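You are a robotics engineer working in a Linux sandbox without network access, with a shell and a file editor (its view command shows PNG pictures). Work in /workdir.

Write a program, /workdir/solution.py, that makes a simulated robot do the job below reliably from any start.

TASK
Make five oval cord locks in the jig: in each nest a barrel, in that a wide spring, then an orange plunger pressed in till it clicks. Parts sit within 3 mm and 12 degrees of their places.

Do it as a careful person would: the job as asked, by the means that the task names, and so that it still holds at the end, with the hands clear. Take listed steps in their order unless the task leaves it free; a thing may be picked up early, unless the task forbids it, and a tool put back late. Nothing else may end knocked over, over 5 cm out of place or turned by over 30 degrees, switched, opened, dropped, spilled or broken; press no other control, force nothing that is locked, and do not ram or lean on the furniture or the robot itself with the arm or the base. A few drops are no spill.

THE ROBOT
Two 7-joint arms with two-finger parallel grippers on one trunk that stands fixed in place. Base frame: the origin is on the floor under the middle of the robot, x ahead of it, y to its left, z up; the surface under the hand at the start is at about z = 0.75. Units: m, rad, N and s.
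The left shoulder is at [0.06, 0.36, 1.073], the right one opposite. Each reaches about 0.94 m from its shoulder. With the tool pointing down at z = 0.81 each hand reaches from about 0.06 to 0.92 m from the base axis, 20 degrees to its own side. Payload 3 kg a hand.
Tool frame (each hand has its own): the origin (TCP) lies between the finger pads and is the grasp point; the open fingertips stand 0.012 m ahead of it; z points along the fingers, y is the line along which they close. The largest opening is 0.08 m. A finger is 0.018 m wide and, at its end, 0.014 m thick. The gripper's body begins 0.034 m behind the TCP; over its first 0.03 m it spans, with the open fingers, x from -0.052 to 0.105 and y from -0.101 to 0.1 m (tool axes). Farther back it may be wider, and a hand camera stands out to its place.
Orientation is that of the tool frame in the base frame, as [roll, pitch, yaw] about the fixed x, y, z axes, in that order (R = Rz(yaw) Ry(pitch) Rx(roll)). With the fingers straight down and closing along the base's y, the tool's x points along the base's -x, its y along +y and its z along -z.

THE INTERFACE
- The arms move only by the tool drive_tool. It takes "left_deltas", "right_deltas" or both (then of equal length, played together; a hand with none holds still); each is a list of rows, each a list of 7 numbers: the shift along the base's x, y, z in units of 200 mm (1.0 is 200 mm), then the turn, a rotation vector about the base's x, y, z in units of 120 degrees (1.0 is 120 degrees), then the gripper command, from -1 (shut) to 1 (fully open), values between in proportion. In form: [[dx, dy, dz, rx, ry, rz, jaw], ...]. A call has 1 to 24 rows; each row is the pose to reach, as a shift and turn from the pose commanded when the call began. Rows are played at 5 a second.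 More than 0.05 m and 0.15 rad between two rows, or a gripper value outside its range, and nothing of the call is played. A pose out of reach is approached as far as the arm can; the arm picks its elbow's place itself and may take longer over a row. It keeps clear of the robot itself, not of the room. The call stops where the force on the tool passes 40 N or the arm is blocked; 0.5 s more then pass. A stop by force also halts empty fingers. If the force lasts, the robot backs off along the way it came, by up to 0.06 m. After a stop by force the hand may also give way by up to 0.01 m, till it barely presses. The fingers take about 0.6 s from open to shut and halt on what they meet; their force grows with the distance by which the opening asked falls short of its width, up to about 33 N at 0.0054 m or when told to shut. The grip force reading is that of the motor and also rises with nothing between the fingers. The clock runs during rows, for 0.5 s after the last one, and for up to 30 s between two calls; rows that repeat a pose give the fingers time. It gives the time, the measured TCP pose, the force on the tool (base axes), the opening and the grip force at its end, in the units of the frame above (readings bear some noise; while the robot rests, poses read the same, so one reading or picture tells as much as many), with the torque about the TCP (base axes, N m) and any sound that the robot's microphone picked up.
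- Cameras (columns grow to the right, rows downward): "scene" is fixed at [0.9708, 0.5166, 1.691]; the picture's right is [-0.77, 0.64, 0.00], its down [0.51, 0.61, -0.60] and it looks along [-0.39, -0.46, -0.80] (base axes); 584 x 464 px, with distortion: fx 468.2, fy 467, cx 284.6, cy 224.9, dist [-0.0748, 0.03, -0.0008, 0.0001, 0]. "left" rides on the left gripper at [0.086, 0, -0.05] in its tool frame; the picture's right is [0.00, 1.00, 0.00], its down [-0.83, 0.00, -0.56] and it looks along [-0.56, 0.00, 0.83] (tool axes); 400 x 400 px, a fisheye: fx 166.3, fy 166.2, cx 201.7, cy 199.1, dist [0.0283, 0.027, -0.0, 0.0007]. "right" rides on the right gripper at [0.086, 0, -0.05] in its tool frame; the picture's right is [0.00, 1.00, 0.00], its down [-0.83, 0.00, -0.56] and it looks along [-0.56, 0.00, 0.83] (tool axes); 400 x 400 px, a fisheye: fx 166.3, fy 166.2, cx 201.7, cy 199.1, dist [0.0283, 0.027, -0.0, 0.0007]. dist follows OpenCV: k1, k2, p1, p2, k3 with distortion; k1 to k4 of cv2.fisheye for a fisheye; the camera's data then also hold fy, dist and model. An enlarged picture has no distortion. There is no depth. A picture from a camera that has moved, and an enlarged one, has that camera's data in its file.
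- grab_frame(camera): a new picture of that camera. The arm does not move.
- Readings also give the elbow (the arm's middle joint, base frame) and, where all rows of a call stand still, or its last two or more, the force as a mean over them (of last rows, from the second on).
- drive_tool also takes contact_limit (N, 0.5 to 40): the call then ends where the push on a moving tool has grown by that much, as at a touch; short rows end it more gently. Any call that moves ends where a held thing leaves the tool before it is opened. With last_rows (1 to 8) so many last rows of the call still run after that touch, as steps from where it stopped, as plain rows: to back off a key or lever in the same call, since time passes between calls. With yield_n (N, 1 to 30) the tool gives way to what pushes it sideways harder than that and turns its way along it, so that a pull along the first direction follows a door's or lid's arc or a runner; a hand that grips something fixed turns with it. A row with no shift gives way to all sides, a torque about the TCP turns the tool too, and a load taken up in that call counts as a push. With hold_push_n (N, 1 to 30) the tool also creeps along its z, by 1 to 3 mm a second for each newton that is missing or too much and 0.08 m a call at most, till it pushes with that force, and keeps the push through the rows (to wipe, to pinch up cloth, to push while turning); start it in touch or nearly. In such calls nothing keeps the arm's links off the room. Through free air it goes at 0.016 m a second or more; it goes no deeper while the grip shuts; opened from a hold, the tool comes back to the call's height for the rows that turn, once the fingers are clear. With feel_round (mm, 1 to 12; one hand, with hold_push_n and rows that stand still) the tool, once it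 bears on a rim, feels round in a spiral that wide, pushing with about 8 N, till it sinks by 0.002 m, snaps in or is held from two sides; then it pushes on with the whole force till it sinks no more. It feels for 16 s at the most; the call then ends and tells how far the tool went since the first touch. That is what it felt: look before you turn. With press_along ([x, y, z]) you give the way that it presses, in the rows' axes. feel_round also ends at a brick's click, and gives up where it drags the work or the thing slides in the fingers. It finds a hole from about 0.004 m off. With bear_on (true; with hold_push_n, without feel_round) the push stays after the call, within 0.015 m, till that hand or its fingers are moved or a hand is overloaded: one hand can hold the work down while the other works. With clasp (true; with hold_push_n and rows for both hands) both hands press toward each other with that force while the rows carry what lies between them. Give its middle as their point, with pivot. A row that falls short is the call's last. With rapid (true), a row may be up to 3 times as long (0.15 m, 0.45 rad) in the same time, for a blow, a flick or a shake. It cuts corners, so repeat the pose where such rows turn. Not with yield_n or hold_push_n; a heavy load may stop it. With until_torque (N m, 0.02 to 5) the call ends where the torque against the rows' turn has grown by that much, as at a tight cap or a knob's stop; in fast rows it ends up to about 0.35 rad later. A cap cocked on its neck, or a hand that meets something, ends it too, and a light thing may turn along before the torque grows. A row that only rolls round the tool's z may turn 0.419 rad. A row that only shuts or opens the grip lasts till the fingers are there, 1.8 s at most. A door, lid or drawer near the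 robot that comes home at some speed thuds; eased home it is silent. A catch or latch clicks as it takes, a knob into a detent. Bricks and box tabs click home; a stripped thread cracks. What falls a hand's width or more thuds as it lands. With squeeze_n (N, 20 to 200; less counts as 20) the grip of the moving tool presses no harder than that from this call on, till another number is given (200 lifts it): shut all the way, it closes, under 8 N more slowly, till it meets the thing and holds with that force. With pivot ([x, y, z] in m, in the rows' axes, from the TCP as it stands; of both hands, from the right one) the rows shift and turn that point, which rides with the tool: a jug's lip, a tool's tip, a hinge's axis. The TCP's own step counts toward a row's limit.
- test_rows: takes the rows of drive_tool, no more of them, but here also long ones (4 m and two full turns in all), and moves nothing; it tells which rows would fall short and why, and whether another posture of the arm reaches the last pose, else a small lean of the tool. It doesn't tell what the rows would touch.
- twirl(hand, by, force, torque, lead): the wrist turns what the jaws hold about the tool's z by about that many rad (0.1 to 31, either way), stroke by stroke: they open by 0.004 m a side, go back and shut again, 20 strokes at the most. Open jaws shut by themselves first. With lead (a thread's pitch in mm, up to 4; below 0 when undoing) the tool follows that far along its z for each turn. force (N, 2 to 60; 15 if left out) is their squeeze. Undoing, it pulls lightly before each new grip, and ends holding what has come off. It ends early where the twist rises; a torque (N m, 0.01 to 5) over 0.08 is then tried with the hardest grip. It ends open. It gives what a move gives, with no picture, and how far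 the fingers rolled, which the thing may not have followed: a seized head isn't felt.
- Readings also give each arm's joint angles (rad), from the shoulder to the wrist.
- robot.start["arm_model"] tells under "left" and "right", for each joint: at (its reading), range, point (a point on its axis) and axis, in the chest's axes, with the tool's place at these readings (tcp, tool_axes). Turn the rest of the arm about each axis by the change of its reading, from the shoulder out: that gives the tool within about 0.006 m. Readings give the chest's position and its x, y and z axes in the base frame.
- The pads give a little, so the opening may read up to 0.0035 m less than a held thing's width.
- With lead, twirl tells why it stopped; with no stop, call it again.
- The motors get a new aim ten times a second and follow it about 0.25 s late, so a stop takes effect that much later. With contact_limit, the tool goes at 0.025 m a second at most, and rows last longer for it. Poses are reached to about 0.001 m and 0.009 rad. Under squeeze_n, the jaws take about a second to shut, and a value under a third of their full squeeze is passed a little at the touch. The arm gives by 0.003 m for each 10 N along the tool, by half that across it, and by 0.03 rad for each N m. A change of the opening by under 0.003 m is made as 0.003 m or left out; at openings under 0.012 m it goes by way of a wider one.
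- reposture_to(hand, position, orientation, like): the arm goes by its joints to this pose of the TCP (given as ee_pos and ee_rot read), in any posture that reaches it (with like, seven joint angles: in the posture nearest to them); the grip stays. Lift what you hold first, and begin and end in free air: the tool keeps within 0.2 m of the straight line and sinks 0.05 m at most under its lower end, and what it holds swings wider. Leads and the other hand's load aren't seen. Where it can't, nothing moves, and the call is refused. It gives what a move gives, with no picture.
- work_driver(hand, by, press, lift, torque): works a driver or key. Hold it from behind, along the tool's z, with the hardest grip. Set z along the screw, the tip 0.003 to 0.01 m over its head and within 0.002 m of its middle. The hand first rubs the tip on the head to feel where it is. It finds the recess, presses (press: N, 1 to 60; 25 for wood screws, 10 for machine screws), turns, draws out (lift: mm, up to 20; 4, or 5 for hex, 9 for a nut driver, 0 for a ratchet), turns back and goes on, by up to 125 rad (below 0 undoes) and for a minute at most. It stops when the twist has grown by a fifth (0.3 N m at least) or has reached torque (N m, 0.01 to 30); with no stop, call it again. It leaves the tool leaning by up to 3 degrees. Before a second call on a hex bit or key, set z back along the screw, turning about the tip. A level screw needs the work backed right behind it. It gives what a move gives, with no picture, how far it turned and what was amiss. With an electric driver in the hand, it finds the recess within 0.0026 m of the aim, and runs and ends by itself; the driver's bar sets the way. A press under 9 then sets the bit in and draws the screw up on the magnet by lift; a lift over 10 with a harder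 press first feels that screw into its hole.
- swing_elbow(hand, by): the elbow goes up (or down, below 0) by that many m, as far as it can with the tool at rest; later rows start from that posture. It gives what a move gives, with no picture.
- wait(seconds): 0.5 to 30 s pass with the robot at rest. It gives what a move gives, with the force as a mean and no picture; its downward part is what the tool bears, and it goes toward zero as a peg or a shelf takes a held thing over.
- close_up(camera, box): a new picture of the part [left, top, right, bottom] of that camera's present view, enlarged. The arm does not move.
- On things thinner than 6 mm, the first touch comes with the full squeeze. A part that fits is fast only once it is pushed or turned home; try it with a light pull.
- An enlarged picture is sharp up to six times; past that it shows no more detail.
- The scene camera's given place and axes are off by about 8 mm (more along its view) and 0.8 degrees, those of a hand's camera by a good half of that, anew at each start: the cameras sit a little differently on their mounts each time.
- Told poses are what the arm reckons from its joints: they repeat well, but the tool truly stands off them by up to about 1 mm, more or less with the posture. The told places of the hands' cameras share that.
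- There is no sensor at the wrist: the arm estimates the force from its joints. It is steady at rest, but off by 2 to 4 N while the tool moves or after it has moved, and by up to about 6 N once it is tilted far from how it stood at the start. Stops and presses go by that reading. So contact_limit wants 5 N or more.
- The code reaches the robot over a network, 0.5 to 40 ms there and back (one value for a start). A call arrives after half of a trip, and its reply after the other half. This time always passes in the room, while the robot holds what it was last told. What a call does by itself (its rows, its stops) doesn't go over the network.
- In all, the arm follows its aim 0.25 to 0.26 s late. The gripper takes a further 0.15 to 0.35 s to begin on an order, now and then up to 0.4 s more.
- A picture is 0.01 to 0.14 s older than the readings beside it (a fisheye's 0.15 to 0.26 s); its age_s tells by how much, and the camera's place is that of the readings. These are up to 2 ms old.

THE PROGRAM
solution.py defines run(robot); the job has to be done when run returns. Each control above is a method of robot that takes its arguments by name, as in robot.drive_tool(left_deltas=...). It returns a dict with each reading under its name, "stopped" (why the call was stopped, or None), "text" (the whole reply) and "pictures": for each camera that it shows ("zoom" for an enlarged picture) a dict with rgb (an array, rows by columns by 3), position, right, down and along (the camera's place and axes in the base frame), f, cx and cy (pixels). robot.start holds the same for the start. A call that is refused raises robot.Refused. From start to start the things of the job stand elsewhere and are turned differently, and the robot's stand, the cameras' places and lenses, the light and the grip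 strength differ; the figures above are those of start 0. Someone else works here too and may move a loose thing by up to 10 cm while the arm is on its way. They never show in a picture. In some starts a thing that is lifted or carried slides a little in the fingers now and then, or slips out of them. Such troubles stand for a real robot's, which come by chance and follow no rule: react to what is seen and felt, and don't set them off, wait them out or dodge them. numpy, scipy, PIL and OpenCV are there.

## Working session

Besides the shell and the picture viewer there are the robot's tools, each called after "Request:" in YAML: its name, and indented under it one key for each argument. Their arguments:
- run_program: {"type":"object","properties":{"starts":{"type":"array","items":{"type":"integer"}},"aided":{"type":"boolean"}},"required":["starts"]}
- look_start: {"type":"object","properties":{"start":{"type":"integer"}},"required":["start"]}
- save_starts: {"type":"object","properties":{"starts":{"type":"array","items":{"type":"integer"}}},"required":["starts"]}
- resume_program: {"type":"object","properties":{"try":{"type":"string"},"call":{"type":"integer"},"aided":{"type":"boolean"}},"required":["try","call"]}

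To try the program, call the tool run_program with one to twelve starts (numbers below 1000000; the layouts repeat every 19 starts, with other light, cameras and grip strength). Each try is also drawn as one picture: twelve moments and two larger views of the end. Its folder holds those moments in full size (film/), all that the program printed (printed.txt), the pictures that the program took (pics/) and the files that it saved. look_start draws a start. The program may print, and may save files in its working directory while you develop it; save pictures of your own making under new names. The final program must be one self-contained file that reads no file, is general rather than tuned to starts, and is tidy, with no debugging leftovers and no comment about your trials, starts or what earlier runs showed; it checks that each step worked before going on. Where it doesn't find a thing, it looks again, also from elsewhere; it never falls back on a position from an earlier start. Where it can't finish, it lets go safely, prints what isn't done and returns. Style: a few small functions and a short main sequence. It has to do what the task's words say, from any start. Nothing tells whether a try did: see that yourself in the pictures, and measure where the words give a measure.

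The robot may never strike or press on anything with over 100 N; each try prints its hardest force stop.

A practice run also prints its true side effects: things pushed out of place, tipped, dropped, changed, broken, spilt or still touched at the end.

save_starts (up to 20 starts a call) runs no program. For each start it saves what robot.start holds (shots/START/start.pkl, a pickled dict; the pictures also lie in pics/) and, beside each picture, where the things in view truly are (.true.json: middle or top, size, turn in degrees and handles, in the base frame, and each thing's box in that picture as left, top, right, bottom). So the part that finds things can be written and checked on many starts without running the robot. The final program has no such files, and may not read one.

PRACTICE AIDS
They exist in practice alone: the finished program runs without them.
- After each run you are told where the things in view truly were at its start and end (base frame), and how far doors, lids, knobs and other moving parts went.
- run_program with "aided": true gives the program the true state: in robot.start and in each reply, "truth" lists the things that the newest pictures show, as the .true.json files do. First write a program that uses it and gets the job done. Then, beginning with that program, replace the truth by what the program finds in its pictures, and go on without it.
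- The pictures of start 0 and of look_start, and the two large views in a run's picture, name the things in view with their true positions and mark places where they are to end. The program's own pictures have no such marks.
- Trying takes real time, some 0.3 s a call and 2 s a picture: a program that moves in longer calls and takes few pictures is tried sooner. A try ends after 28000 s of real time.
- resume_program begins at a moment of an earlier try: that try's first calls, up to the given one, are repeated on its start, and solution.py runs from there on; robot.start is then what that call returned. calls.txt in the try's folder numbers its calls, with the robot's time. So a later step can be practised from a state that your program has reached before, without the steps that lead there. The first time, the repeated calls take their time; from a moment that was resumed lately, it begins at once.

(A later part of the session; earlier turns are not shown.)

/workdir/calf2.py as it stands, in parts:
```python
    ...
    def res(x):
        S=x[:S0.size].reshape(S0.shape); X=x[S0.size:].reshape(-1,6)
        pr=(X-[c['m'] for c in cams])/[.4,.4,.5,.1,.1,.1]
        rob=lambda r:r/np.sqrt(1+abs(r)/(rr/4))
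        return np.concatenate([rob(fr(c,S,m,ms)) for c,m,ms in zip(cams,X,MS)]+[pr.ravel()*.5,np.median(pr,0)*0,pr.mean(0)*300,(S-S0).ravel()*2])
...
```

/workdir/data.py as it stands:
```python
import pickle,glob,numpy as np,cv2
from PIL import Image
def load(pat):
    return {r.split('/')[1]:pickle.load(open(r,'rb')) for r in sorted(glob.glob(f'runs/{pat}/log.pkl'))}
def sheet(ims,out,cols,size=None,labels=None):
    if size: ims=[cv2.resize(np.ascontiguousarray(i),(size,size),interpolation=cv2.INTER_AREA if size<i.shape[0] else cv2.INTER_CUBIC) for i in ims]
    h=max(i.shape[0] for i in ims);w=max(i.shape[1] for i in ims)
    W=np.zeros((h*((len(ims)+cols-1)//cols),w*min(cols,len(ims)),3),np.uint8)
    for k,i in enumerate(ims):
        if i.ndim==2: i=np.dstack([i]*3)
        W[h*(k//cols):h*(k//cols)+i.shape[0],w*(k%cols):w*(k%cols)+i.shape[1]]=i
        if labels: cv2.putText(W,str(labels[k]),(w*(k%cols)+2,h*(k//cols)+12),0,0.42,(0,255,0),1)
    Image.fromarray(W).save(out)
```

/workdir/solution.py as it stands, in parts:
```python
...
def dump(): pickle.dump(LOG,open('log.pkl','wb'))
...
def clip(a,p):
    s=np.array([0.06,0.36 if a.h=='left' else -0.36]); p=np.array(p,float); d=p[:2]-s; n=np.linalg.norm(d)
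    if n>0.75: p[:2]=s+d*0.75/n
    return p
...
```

View /workdir/pics/a.png

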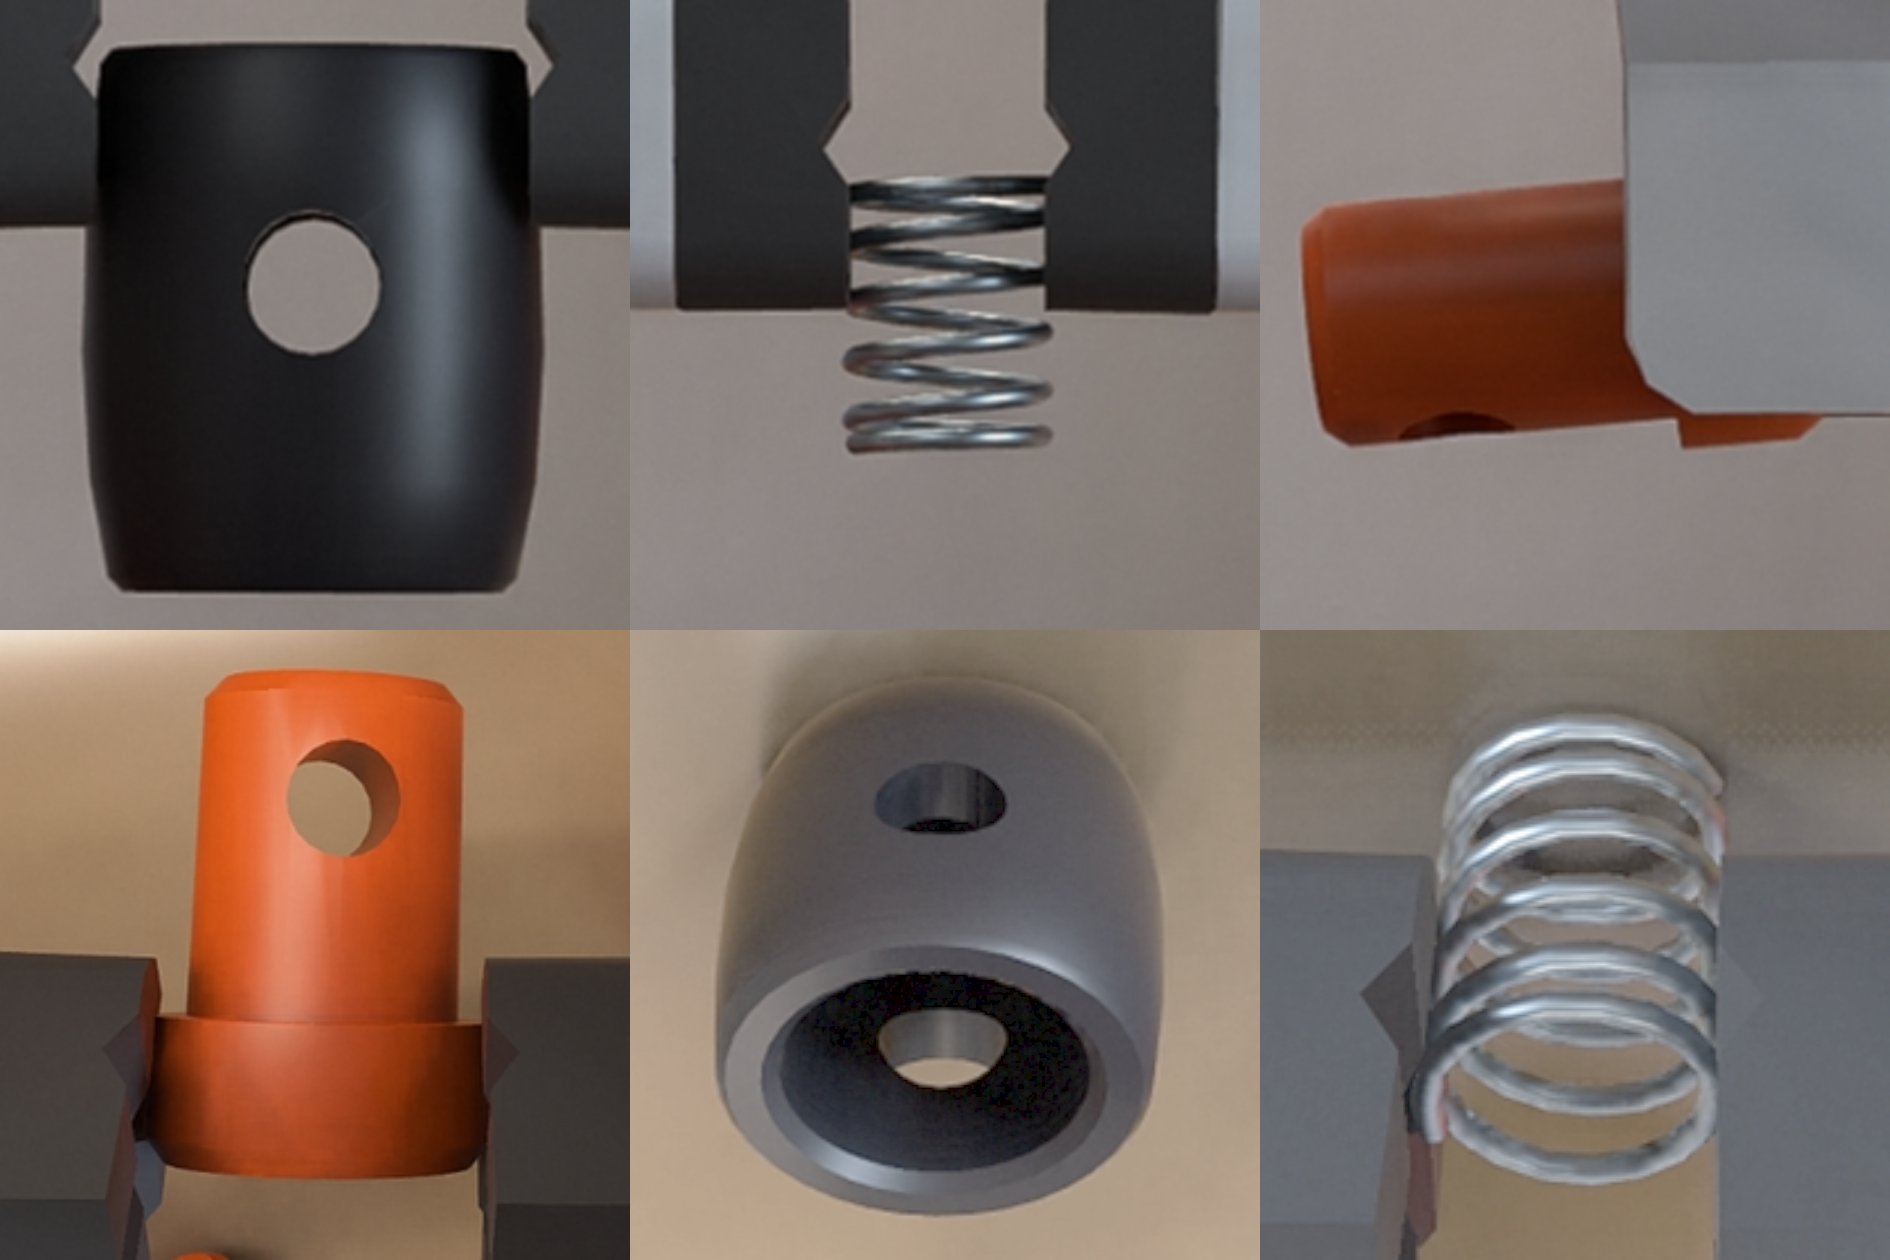

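```bash
cd /workdir; mkdir -p src
cat > src/a_shapes.py <<'E'
"""Assemble five oval cord locks in the jig: barrels, then springs, then plungers.

Lengths are in mm, angles in degrees, poses are 4x4 matrices.  A part's z axis points up
once it is fitted, its y axis lies along the oval's width, its x axis along the cord hole.
"""
from dataclasses import dataclass
from itertools import product

import cv2
import numpy as np
from scipy.spatial.transform import Rotation

# ---------------------------------------------------------------- poses


def pose(place=(0, 0, 0), yaw=0.0, tilt=0.0, spin=0.0):
    """A pose from a place and turns about z, the new y and the new z."""
    out = np.eye(4)
    out[:3, :3] = Rotation.from_euler("ZYZ", [yaw, tilt, spin], degrees=True).as_matrix()
    out[:3, 3] = place
    return out


def shifted(at, by):
    out = at.copy()
    out[:3, 3] += by
    return out


def apply(at, points):
    return np.asarray(points, float) @ at[:3, :3].T + at[:3, 3]


def unit(v):
    return v / (np.linalg.norm(v, axis=-1, keepdims=True) + 1e-12)


def difference(a, b):
    """The shift and the rotation vector that lead from pose b to pose a."""
    turn = Rotation.from_matrix(a[:3, :3] @ b[:3, :3].T).as_rotvec(degrees=True)
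    return a[:3, 3] - b[:3, 3], turn


def tilt_of(at):
    return np.degrees(np.arccos(np.clip(at[2, 2], -1, 1)))


def bearing(v):
    return np.degrees(np.arctan2(v[1], v[0]))


inv, norm = np.linalg.inv, np.linalg.norm

# ---------------------------------------------------------------- shapes
# A shape's edges(eye) gives rows of a point and a short step along the visible edge there.


def trace(points):
    points = np.asarray(points, float)
    return np.hstack([(points[1:] + points[:-1]) / 2, np.diff(points, axis=0)])


def ring(a, b, centre, count=32):
    t = (np.arange(count) + 0.5) * 2 * np.pi / count
    step = np.c_[-a * np.sin(t), b * np.cos(t), 0 * t] * 2 * np.pi / count
    return np.hstack([np.c_[a * np.cos(t), b * np.sin(t), 0 * t] + centre, step])


class Wireframe:
    def __init__(self, pieces):
        self.rows = np.vstack(pieces)

    def edges(self, eye):
        return self.rows


class OvalBody:
    """A turned profile of (z, half width), flattened to an oval, with a cord hole across it."""

    def __init__(self, name, profile, flat, creases, hole, bore=None):
        self.name, self.flat, self.hole, self.bore = name, flat, hole, bore
        self.z, self.r = np.array(profile, float).T
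        self.slopes = np.diff(self.r) / np.diff(self.z)
        self.rings = np.array([ring(r * flat, r, (0, 0, z)) for z, r in profile])
        t = np.linspace(0, 2 * np.pi, 21)
        y, z = hole[1] * np.cos(t), hole[0] + hole[1] * np.sin(t)
        walls = [np.interp(z, self.z, self.r)] + ([bore[1]] if bore else [])
        rims = [trace(np.c_[side * flat * np.sqrt(r ** 2 - y ** 2), y, z])
                for r in walls for side in (1, -1)]
        self.creases = np.vstack(rims + [ring(r * flat, r, (0, 0, z)) for z, r in creases])

    def contains(self, points, skin=0.12):
        x, y, z = np.moveaxis(points, -1, 0)
        r = np.hypot(x / self.flat, y)
        solid = (r < np.interp(z, self.z, self.r, 0, 0) - skin)
        solid &= np.hypot(y, z - self.hole[0]) > self.hole[1] + skin
        return solid & ((z < self.bore[0]) | (r > self.bore[1] + 1)) if self.bore else solid

    def edges(self, eye):
        squash = np.array([self.flat, 1, 1])
        ex, ey, ez = eye / squash
        z = np.arange(self.z[0] + 0.5, self.z[-1], 1.5)
        r, slope = np.interp(z, self.z, self.r), self.slopes[np.searchsorted(self.z, z) - 1]
        cosine = (r + slope * (ez - z)) / (np.hypot(ex, ey) + 1e-9)
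        z, r, slope, cosine = np.array([z, r, slope, cosine])[:, abs(cosine) < 1]
        rows = [self.creases]
        for side in (1, -1):
            t = np.arctan2(ey, ex) + side * np.arccos(cosine)
            out = np.c_[self.flat * np.cos(t), np.sin(t)]
            rows.append(np.c_[r[:, None] * out, z, 1.5 * slope[:, None] * out, 1.5 + 0 * z])
        points = self.rings[..., :3] / squash
        outward = (points[..., :2] * ([ex, ey] - points[..., :2])).sum(-1) / self.r[:, None]
        slopes, rise = np.r_[1e3, self.slopes, -1e3][:, None], (ez - self.z)[:, None]
        rows.append(self.rings[(outward > slopes[:-1] * rise) != (outward > slopes[1:] * rise)])
        rows = np.vstack(rows)
        rays = rows[:, :3] + np.geomspace(0.7, 30, 16)[:, None, None] * unit(eye - rows[:, :3])
        return rows[~self.contains(rays).any(0)]


class Coil:
    """A wire wound in half turns that end at the given heights."""

    def __init__(self, name, radius, wire, heights):
        self.name, self.wire, self.flat = name, wire, 1.0
        self.z = np.array([heights[0] - wire, heights[-1] + wire])
        self.r = np.full(2, radius + wire)
        t = np.linspace(0, len(heights) - 1, 89)
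        z = np.interp(t, np.arange(len(heights)), heights)
        self.rows = trace(np.c_[radius * np.cos(np.pi * t), radius * np.sin(np.pi * t), z])

    def edges(self, eye):
        points, steps = np.hsplit(self.rows, 2)
        aside = self.wire * unit(np.cross(steps, eye - points))
        return np.vstack([np.c_[points + aside, steps], np.c_[points - aside, steps]])


BARREL = OvalBody("barrel", [(-14.5, 10.3), (-13.5, 11.1), (-8.5, 12.1), (-2, 12.5), (7, 12.2),
                             (13.5, 11.7), (14.5, 10.9)], 0.8,
                  creases=[(14.5, 10.9), (13.5, 8.5)], hole=(1.8, 3.6), bore=(-12, 8.5))
PLUNGER = OvalBody("plunger", [(-14, 6.8), (-13, 7.8), (6, 7.8), (6.01, 9.8), (13, 9.8), (14, 8.8)],
                   0.8, creases=[(6, 9.8)], hole=(-7, 3.4))
SPRING = Coil("spring", 5.1, 0.6, [-6.9, -6.6, -5.55, -4, -2.4, -0.8, 0.8, 2.4, 4, 5.55, 6.6, 6.9])

NESTS = [46.0 * k for k in range(-2, 3)]
JIG_CORNERS = np.array([(30, 125, 0), (-30, 125, 0), (-30, -125, 0), (30, -125, 0)])
JIG = Wireframe([ring(12.2, 14.6, (0, y, 0)) for y in NESTS]
                + [trace(np.linspace(a, b, int(norm(a - b) / 4)))
                   for a, b in zip(JIG_CORNERS, np.roll(JIG_CORNERS, 1, 0))])
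# The edges of a finger that the hand's camera sees; tool axes, y counted from the pad's face.
FINGER_EDGES = np.array([[(7.62, 1.5, 10.32), (7.7, 12, 10.36)], [(8.83, 9.39, -5.49), (8.76, 9.35, 9)],
                         [(9, 14.09, -5.5), (8.95, 14, 9)], [(8, 8.01, -6.12), (-8, 7.9, -6.2)],
                         [(-8.54, 0.51, -5.78), (-8.66, 7.51, -5.92)],
                         [(9.14, 16.34, -7.8), (9.68, 21.19, -15.91)],
                         [(-9.11, 8.96, -8.02), (-9.78, 14.05, -16.99)]])

E
cat > src/b_vision.py <<'E'
# ---------------------------------------------------------------- fitting shapes to pictures


class View:
    """A pinhole picture; the camera pose's axes are right, down and along."""

    def __init__(self, rgb, camera, f, centre):
        self.rgb, self.camera, self.f, self.centre = rgb, camera, f, np.array(centre, float)
        self.eye = camera[:3, 3]
        smooth = cv2.GaussianBlur(rgb.astype(np.float32), (0, 0), 0.9)
        self.gx, self.gy = (cv2.Sobel(smooth, -1, *d) / 8 for d in ((1, 0), (0, 1)))
        self.grain = 1.2 + 2.5 * np.sqrt(np.percentile((self.gx ** 2 + self.gy ** 2).sum(2), 25))

    def project(self, points):
        seen = (points - self.eye) @ self.camera[:3, :3]
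        return seen[..., :2] / seen[..., 2:] * self.f + self.centre

    def ray(self, pixel):
        return self.camera[:3, :3] @ np.r_[(pixel - self.centre) / self.f, 1]

    def scale(self, point):
        """Pixels per mm at a point."""
        return self.f / ((point - self.eye) @ self.camera[:3, 2])

    def shows(self, pixels, margin=2):
        return ((pixels > margin) & (pixels < np.array(self.rgb.shape[1::-1]) - margin)).all(-1)

    def outline(self, shape, at):
        """The shape's visible edge points, their pixels, edge normals and lengths in mm."""
        rows = shape.edges(apply(inv(at), self.eye))
        points = apply(at, rows[:, :3])
        pixels = self.project(points)
        step = (self.project(apply(at, rows[:, :3] + rows[:, 3:] / 100)) - pixels) * 100
        return points, pixels, unit(step[:, ::-1] * [-1, 1]), norm(step, axis=1) / self.scale(points)

    def directions(self, blur):
        """Edge directions as vectors at twice the angle: length 1 on any clear edge, else 0."""
        xx, yy, xy = (cv2.GaussianBlur(p.sum(2), (0, 0), 0.8)
                      for p in (self.gx ** 2, self.gy ** 2, self.gx * self.gy))
        field = np.dstack([xx - yy, 2 * xy]) / (xx + yy + self.grain ** 2)[..., None]
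        return cv2.GaussianBlur(field.astype(np.float32), (0, 0), blur)

    def nearest_edges(self, pixels, normals, reach):
        """How far along each normal the best edge lies, and how clear it is (0 to 1)."""
        offsets = np.arange(-np.ceil(reach) - 1, np.ceil(reach) + 2)
        where = (pixels[:, None] + offsets[:, None] * normals[:, None]).astype(np.float32)
        gx, gy = (cv2.remap(g, where, None, cv2.INTER_LINEAR) for g in (self.gx, self.gy))
        nx, ny = normals.T[..., None, None]
        across, along = ((g ** 2).sum(2) for g in (gx * nx + gy * ny, gx * ny - gy * nx))
        clear = ((across - 4 * along) / (across + along + self.grain ** 2)).clip(0)[:, 1:-1]
        a, b, c = (np.sqrt(across[:, k:k + len(offsets) - 2]) for k in range(3))
        clear *= (b >= a) & (b > c)
        offsets = offsets[1:-1] + ((c - a) / (2 * (2 * b - a - c).clip(1e-6))).clip(-0.5, 0.5)
        best = np.arange(len(pixels)), (clear * b ** 0.25 * np.exp(-(offsets / reach) ** 2)).argmax(1)
        return offsets[best], clear[best]


def slide(shape, view, guesses, reach, keep, blur=0.5):
    """Shift each guess across the picture onto the edges; give the best few."""
    centre = guesses[0][:3, 3]
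    scale = view.scale(centre)
    span = int(reach * scale) + 1
    field = np.pad(view.directions(blur * scale), ((span, span), (span, span), (0, 0)))
    stride = max(1, int(blur * scale * 0.8))
    windows = np.lib.stride_tricks.sliding_window_view(field, (2 * span + 1,) * 2, (0, 1))
    windows, found = windows[..., ::stride, ::stride], []
    for at in guesses:
        _, pixels, normals, lengths = view.outline(shape, at)
        inside = view.shows(pixels)
        (u, v), (nx, ny) = np.rint(pixels[inside]).astype(int).T, normals[inside].T
        weights = np.c_[nx * nx - ny * ny, 2 * nx * ny] * lengths[inside, None]
        votes = np.tensordot(weights.astype(np.float32), windows[v, u], 2)
        row, column = np.unravel_index(votes.argmax(), votes.shape)
        by = view.camera[:3, :2] @ (np.array([column, row]) * stride - span) / scale
        found.append((votes.max() / np.sqrt(lengths.sum()), shifted(at, by)))
    return [at for _, at in sorted(found, key=lambda f: -f[0])[:keep]]


def refine(shape, views, at, slack, reach=2.0, axes=np.eye(3), prior=None):
    """Pull the pose onto the edges; slack tells how loosely the prior holds along and about axes."""
    prior = at if prior is None else prior
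    spring = np.kron(np.eye(2), axes.T) / np.array(slack)[:, None]
    for span in np.geomspace(reach, 0.15, 8):
        rows, wanted = [spring], [spring @ np.concatenate(difference(prior, at))]
        for view in views:
            points, pixels, normals, lengths = view.outline(shape, at)
            scale = view.scale(points)
            limit = max(span * view.scale(at[:3, 3]), 1.5)
            offsets, clear = view.nearest_edges(pixels, normals, limit)
            depth = -(normals * (pixels - view.centre)).sum(1) / view.f
            pull = np.c_[normals, depth] @ view.camera[:3, :3].T * scale[:, None]
            weight = np.sqrt(clear * lengths / (1 + (2.5 * offsets / limit) ** 2)) / limit
            rows.append(np.c_[pull, np.radians(np.cross(points - at[:3, 3], pull))] * weight[:, None])
            wanted.append(offsets * weight)
        step = np.linalg.lstsq(np.vstack(rows), np.concatenate(wanted), rcond=None)[0]
        at = shifted(at, step[:3])
        at[:3, :3] = Rotation.from_rotvec(step[3:], degrees=True).as_matrix() @ at[:3, :3]
    return at


def agreement(shape, views, at):
    """The share of the shape's edges in view that the pictures confirm, and their length."""
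    hit = total = 0.0
    for view in views:
        _, pixels, normals, lengths = view.outline(shape, at)
        limit = max(0.25 * view.scale(at[:3, 3]), 1.0)
        offsets, clear = view.nearest_edges(pixels, normals, limit * 1.5)
        hit += (lengths * np.minimum(2 * clear, 1) * np.exp(-0.5 * (offsets / limit) ** 2)).sum()
        total += lengths[view.shows(pixels)].sum()
    return hit / max(total, 1.0), total / len(views)


def best_fit(shape, views, poses):
    """The pose that explains most, with its agreement."""
    scored = [(at, *agreement(shape, views, at)) for at in poses]
    return max(scored, key=lambda s: (s[1] - 0.4) * s[2] if s[1] > 0.4 else s[1] - 0.4)[:2]

E
cat > t0.py <<'E'
import pickle,sys,time
from data import *
for f in sorted(glob.glob('src/*.py')): exec(compile(open(f).read(),f,'exec'))
np.set_printoptions(precision=2,suppress=True,linewidth=190)
import dv
_S,MOUNTS=pickle.load(open('fingers.pkl','rb'))
def tool(e):
    h=e['hand'];T=np.eye(4);T[:3,:3]=Rotation.from_euler('xyz',e['read'][h+'_ee_rot']).as_matrix();T[:3,3]=np.array(e['read'][h+'_ee_pos'])*1e3;return T
def mk(r,e):
    m=MOUNTS[r,e['hand']];M=np.eye(4);M[:3,:3]=dv.CAMR@Rotation.from_rotvec(m[3:]).as_matrix();M[:3,3]=(dv.CAMP+dv.CAMR@m[:3])*1e3
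    p=e['pic'];return View(p['rgb'],tool(e)@M,p['f'],(p['cx'],p['cy']))
KIND={'oval barrel':BARREL,'oval plunger':PLUNGER,'wide spring':SPRING}
def over(v,items,sc=1,gam=0.7):
    im=cv2.resize((255*(v.rgb/255)**gam).astype(np.uint8),None,fx=sc,fy=sc,interpolation=cv2.INTER_CUBIC)
    for sh,at in items:
        for u in (v.outline(sh,at)[1]+.5)*sc-.5:
            if np.all(abs(u)<5000): cv2.circle(im,tuple(np.rint(u*4).astype(int)),3,{'barrel':(0,255,0),'plunger':(0,255,255),'spring':(255,0,255)}.get(getattr(sh,'name',''),(255,255,0)),-1,cv2.LINE_AA,2)
    return im
def crop(v,items,p,rad=22,size=300):
    sc=size/(2*rad*v.scale(p)); im=over(v,items,sc); u=(v.project(p)+.5)*sc-.5
    return cv2.getRectSubPix(im,(size,size),tuple(float(x) for x in np.rint(u)+.5))
def tyaw(at): return bearing(at[:3,1])
E
cat > t1.py <<'E'
from t0 import *
D=load('007*'); res=[]
def guesses(sh,p,floor):
    up=[pose((p[0],p[1],floor-sh.z[0]),y) for y in (range(0,360,45) if sh is SPRING else range(0,180,30))]
    h=floor+{BARREL:10,PLUNGER:7.3,SPRING:5.6}[sh]
    ly=[pose((p[0],p[1],h),y,85 if sh is PLUNGER else 90,s) for y in range(0,180 if sh is SPRING else 360,15) for s in ((0,90,180,270) if sh is SPRING else (0,))]
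    return up+ly
t0=time.time()
for r,L in D.items():
    for e in L:
        if 'target' in e:
            t=e['target'];sh=KIND[t['name']];v=mk(r,e);c=np.array(t['centre'])*1e3
            floor=round(c[2]+sh.z[0]) if t['tilt']==0 else (750 if c[2]<763 else 758.7)
            G=slide(sh,v,guesses(sh,c+[2,-2,0],floor),6,6,0.25 if sh is SPRING else 0.5)
            at,s=best_fit(sh,[v],[refine(sh,[v],g,(9,9,1,9,9,20),reach=0.6 if sh is SPRING else 2) for g in G])
            if sh is not SPRING:
                G=slide(sh,v,[at@pose(spin=a,tilt=f) for a in range(0,180,10) for f in(0,180)],1.5,5,0.3)
                at,s=best_fit(sh,[v],[at]+[refine(sh,[v],g,(9,9,1,9,9,20),reach=1) for g in G])
            res.append((sh.name,r,e,at,s))
print(time.time()-t0)
for n in('barrel','plunger','spring'):
    R=[x for x in res if x[0]==n]
    E=np.array([[*(at[:3,3]-np.array(e['target']['centre'])*1e3),(tyaw(at)-e['target']['yaw']+90)%180-90,tilt_of(at)-e['target']['tilt'],s] for _,r,e,at,s in R])
    print(n,'med',np.median(E,0),'sd',E.std(0),'min',E.min(0),'max',E.max(0))
pickle.dump(res,open('t1.pkl','wb'))
ims=[];lab=[]
for n,sh in(('barrel',BARREL),('plunger',PLUNGER),('spring',SPRING)):
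    R=sorted([x for x in res if x[0]==n],key=lambda x:x[4])
    for _,r,e,at,s in [R[0],R[1],R[len(R)//2],R[-1]]:
        ims.append(crop(mk(r,e),[(sh,at)],at[:3,3],13 if sh is SPRING else 21,420));lab.append('%s %.2f'%(r,s))
sheet(ims,'pics/a.png',4,labels=lab)
E
python3 t1.py
```

```text
16.38692545890808
barrel med [ 0.11 -0.35  0.68  2.56  2.95  0.54] sd [0.47 1.37 1.13 8.03 2.06 0.07] min [ -1.38  -1.17  -1.7  -14.44  -6.23   0.41] max [ 0.93  4.3   3.82 14.71  4.28  0.76]
plunger med [ 0.32 -0.08  0.57  0.46  0.27  0.73] sd [0.68 1.6  1.15 3.29 1.74 0.05] min [ -0.83  -1.    -2.97 -15.2   -2.62   0.63] max [1.63 4.42 1.68 2.92 5.1  0.84]
spring med [ 0.84 -0.4  -0.68  0.7   1.29  0.62] sd [ 0.47  0.88  0.58 48.53  1.04  0.05] min [  0.01  -1.64  -1.6  -85.42  -2.42   0.46] max [ 2.33  3.31  0.68 81.78  2.52  0.67]
```

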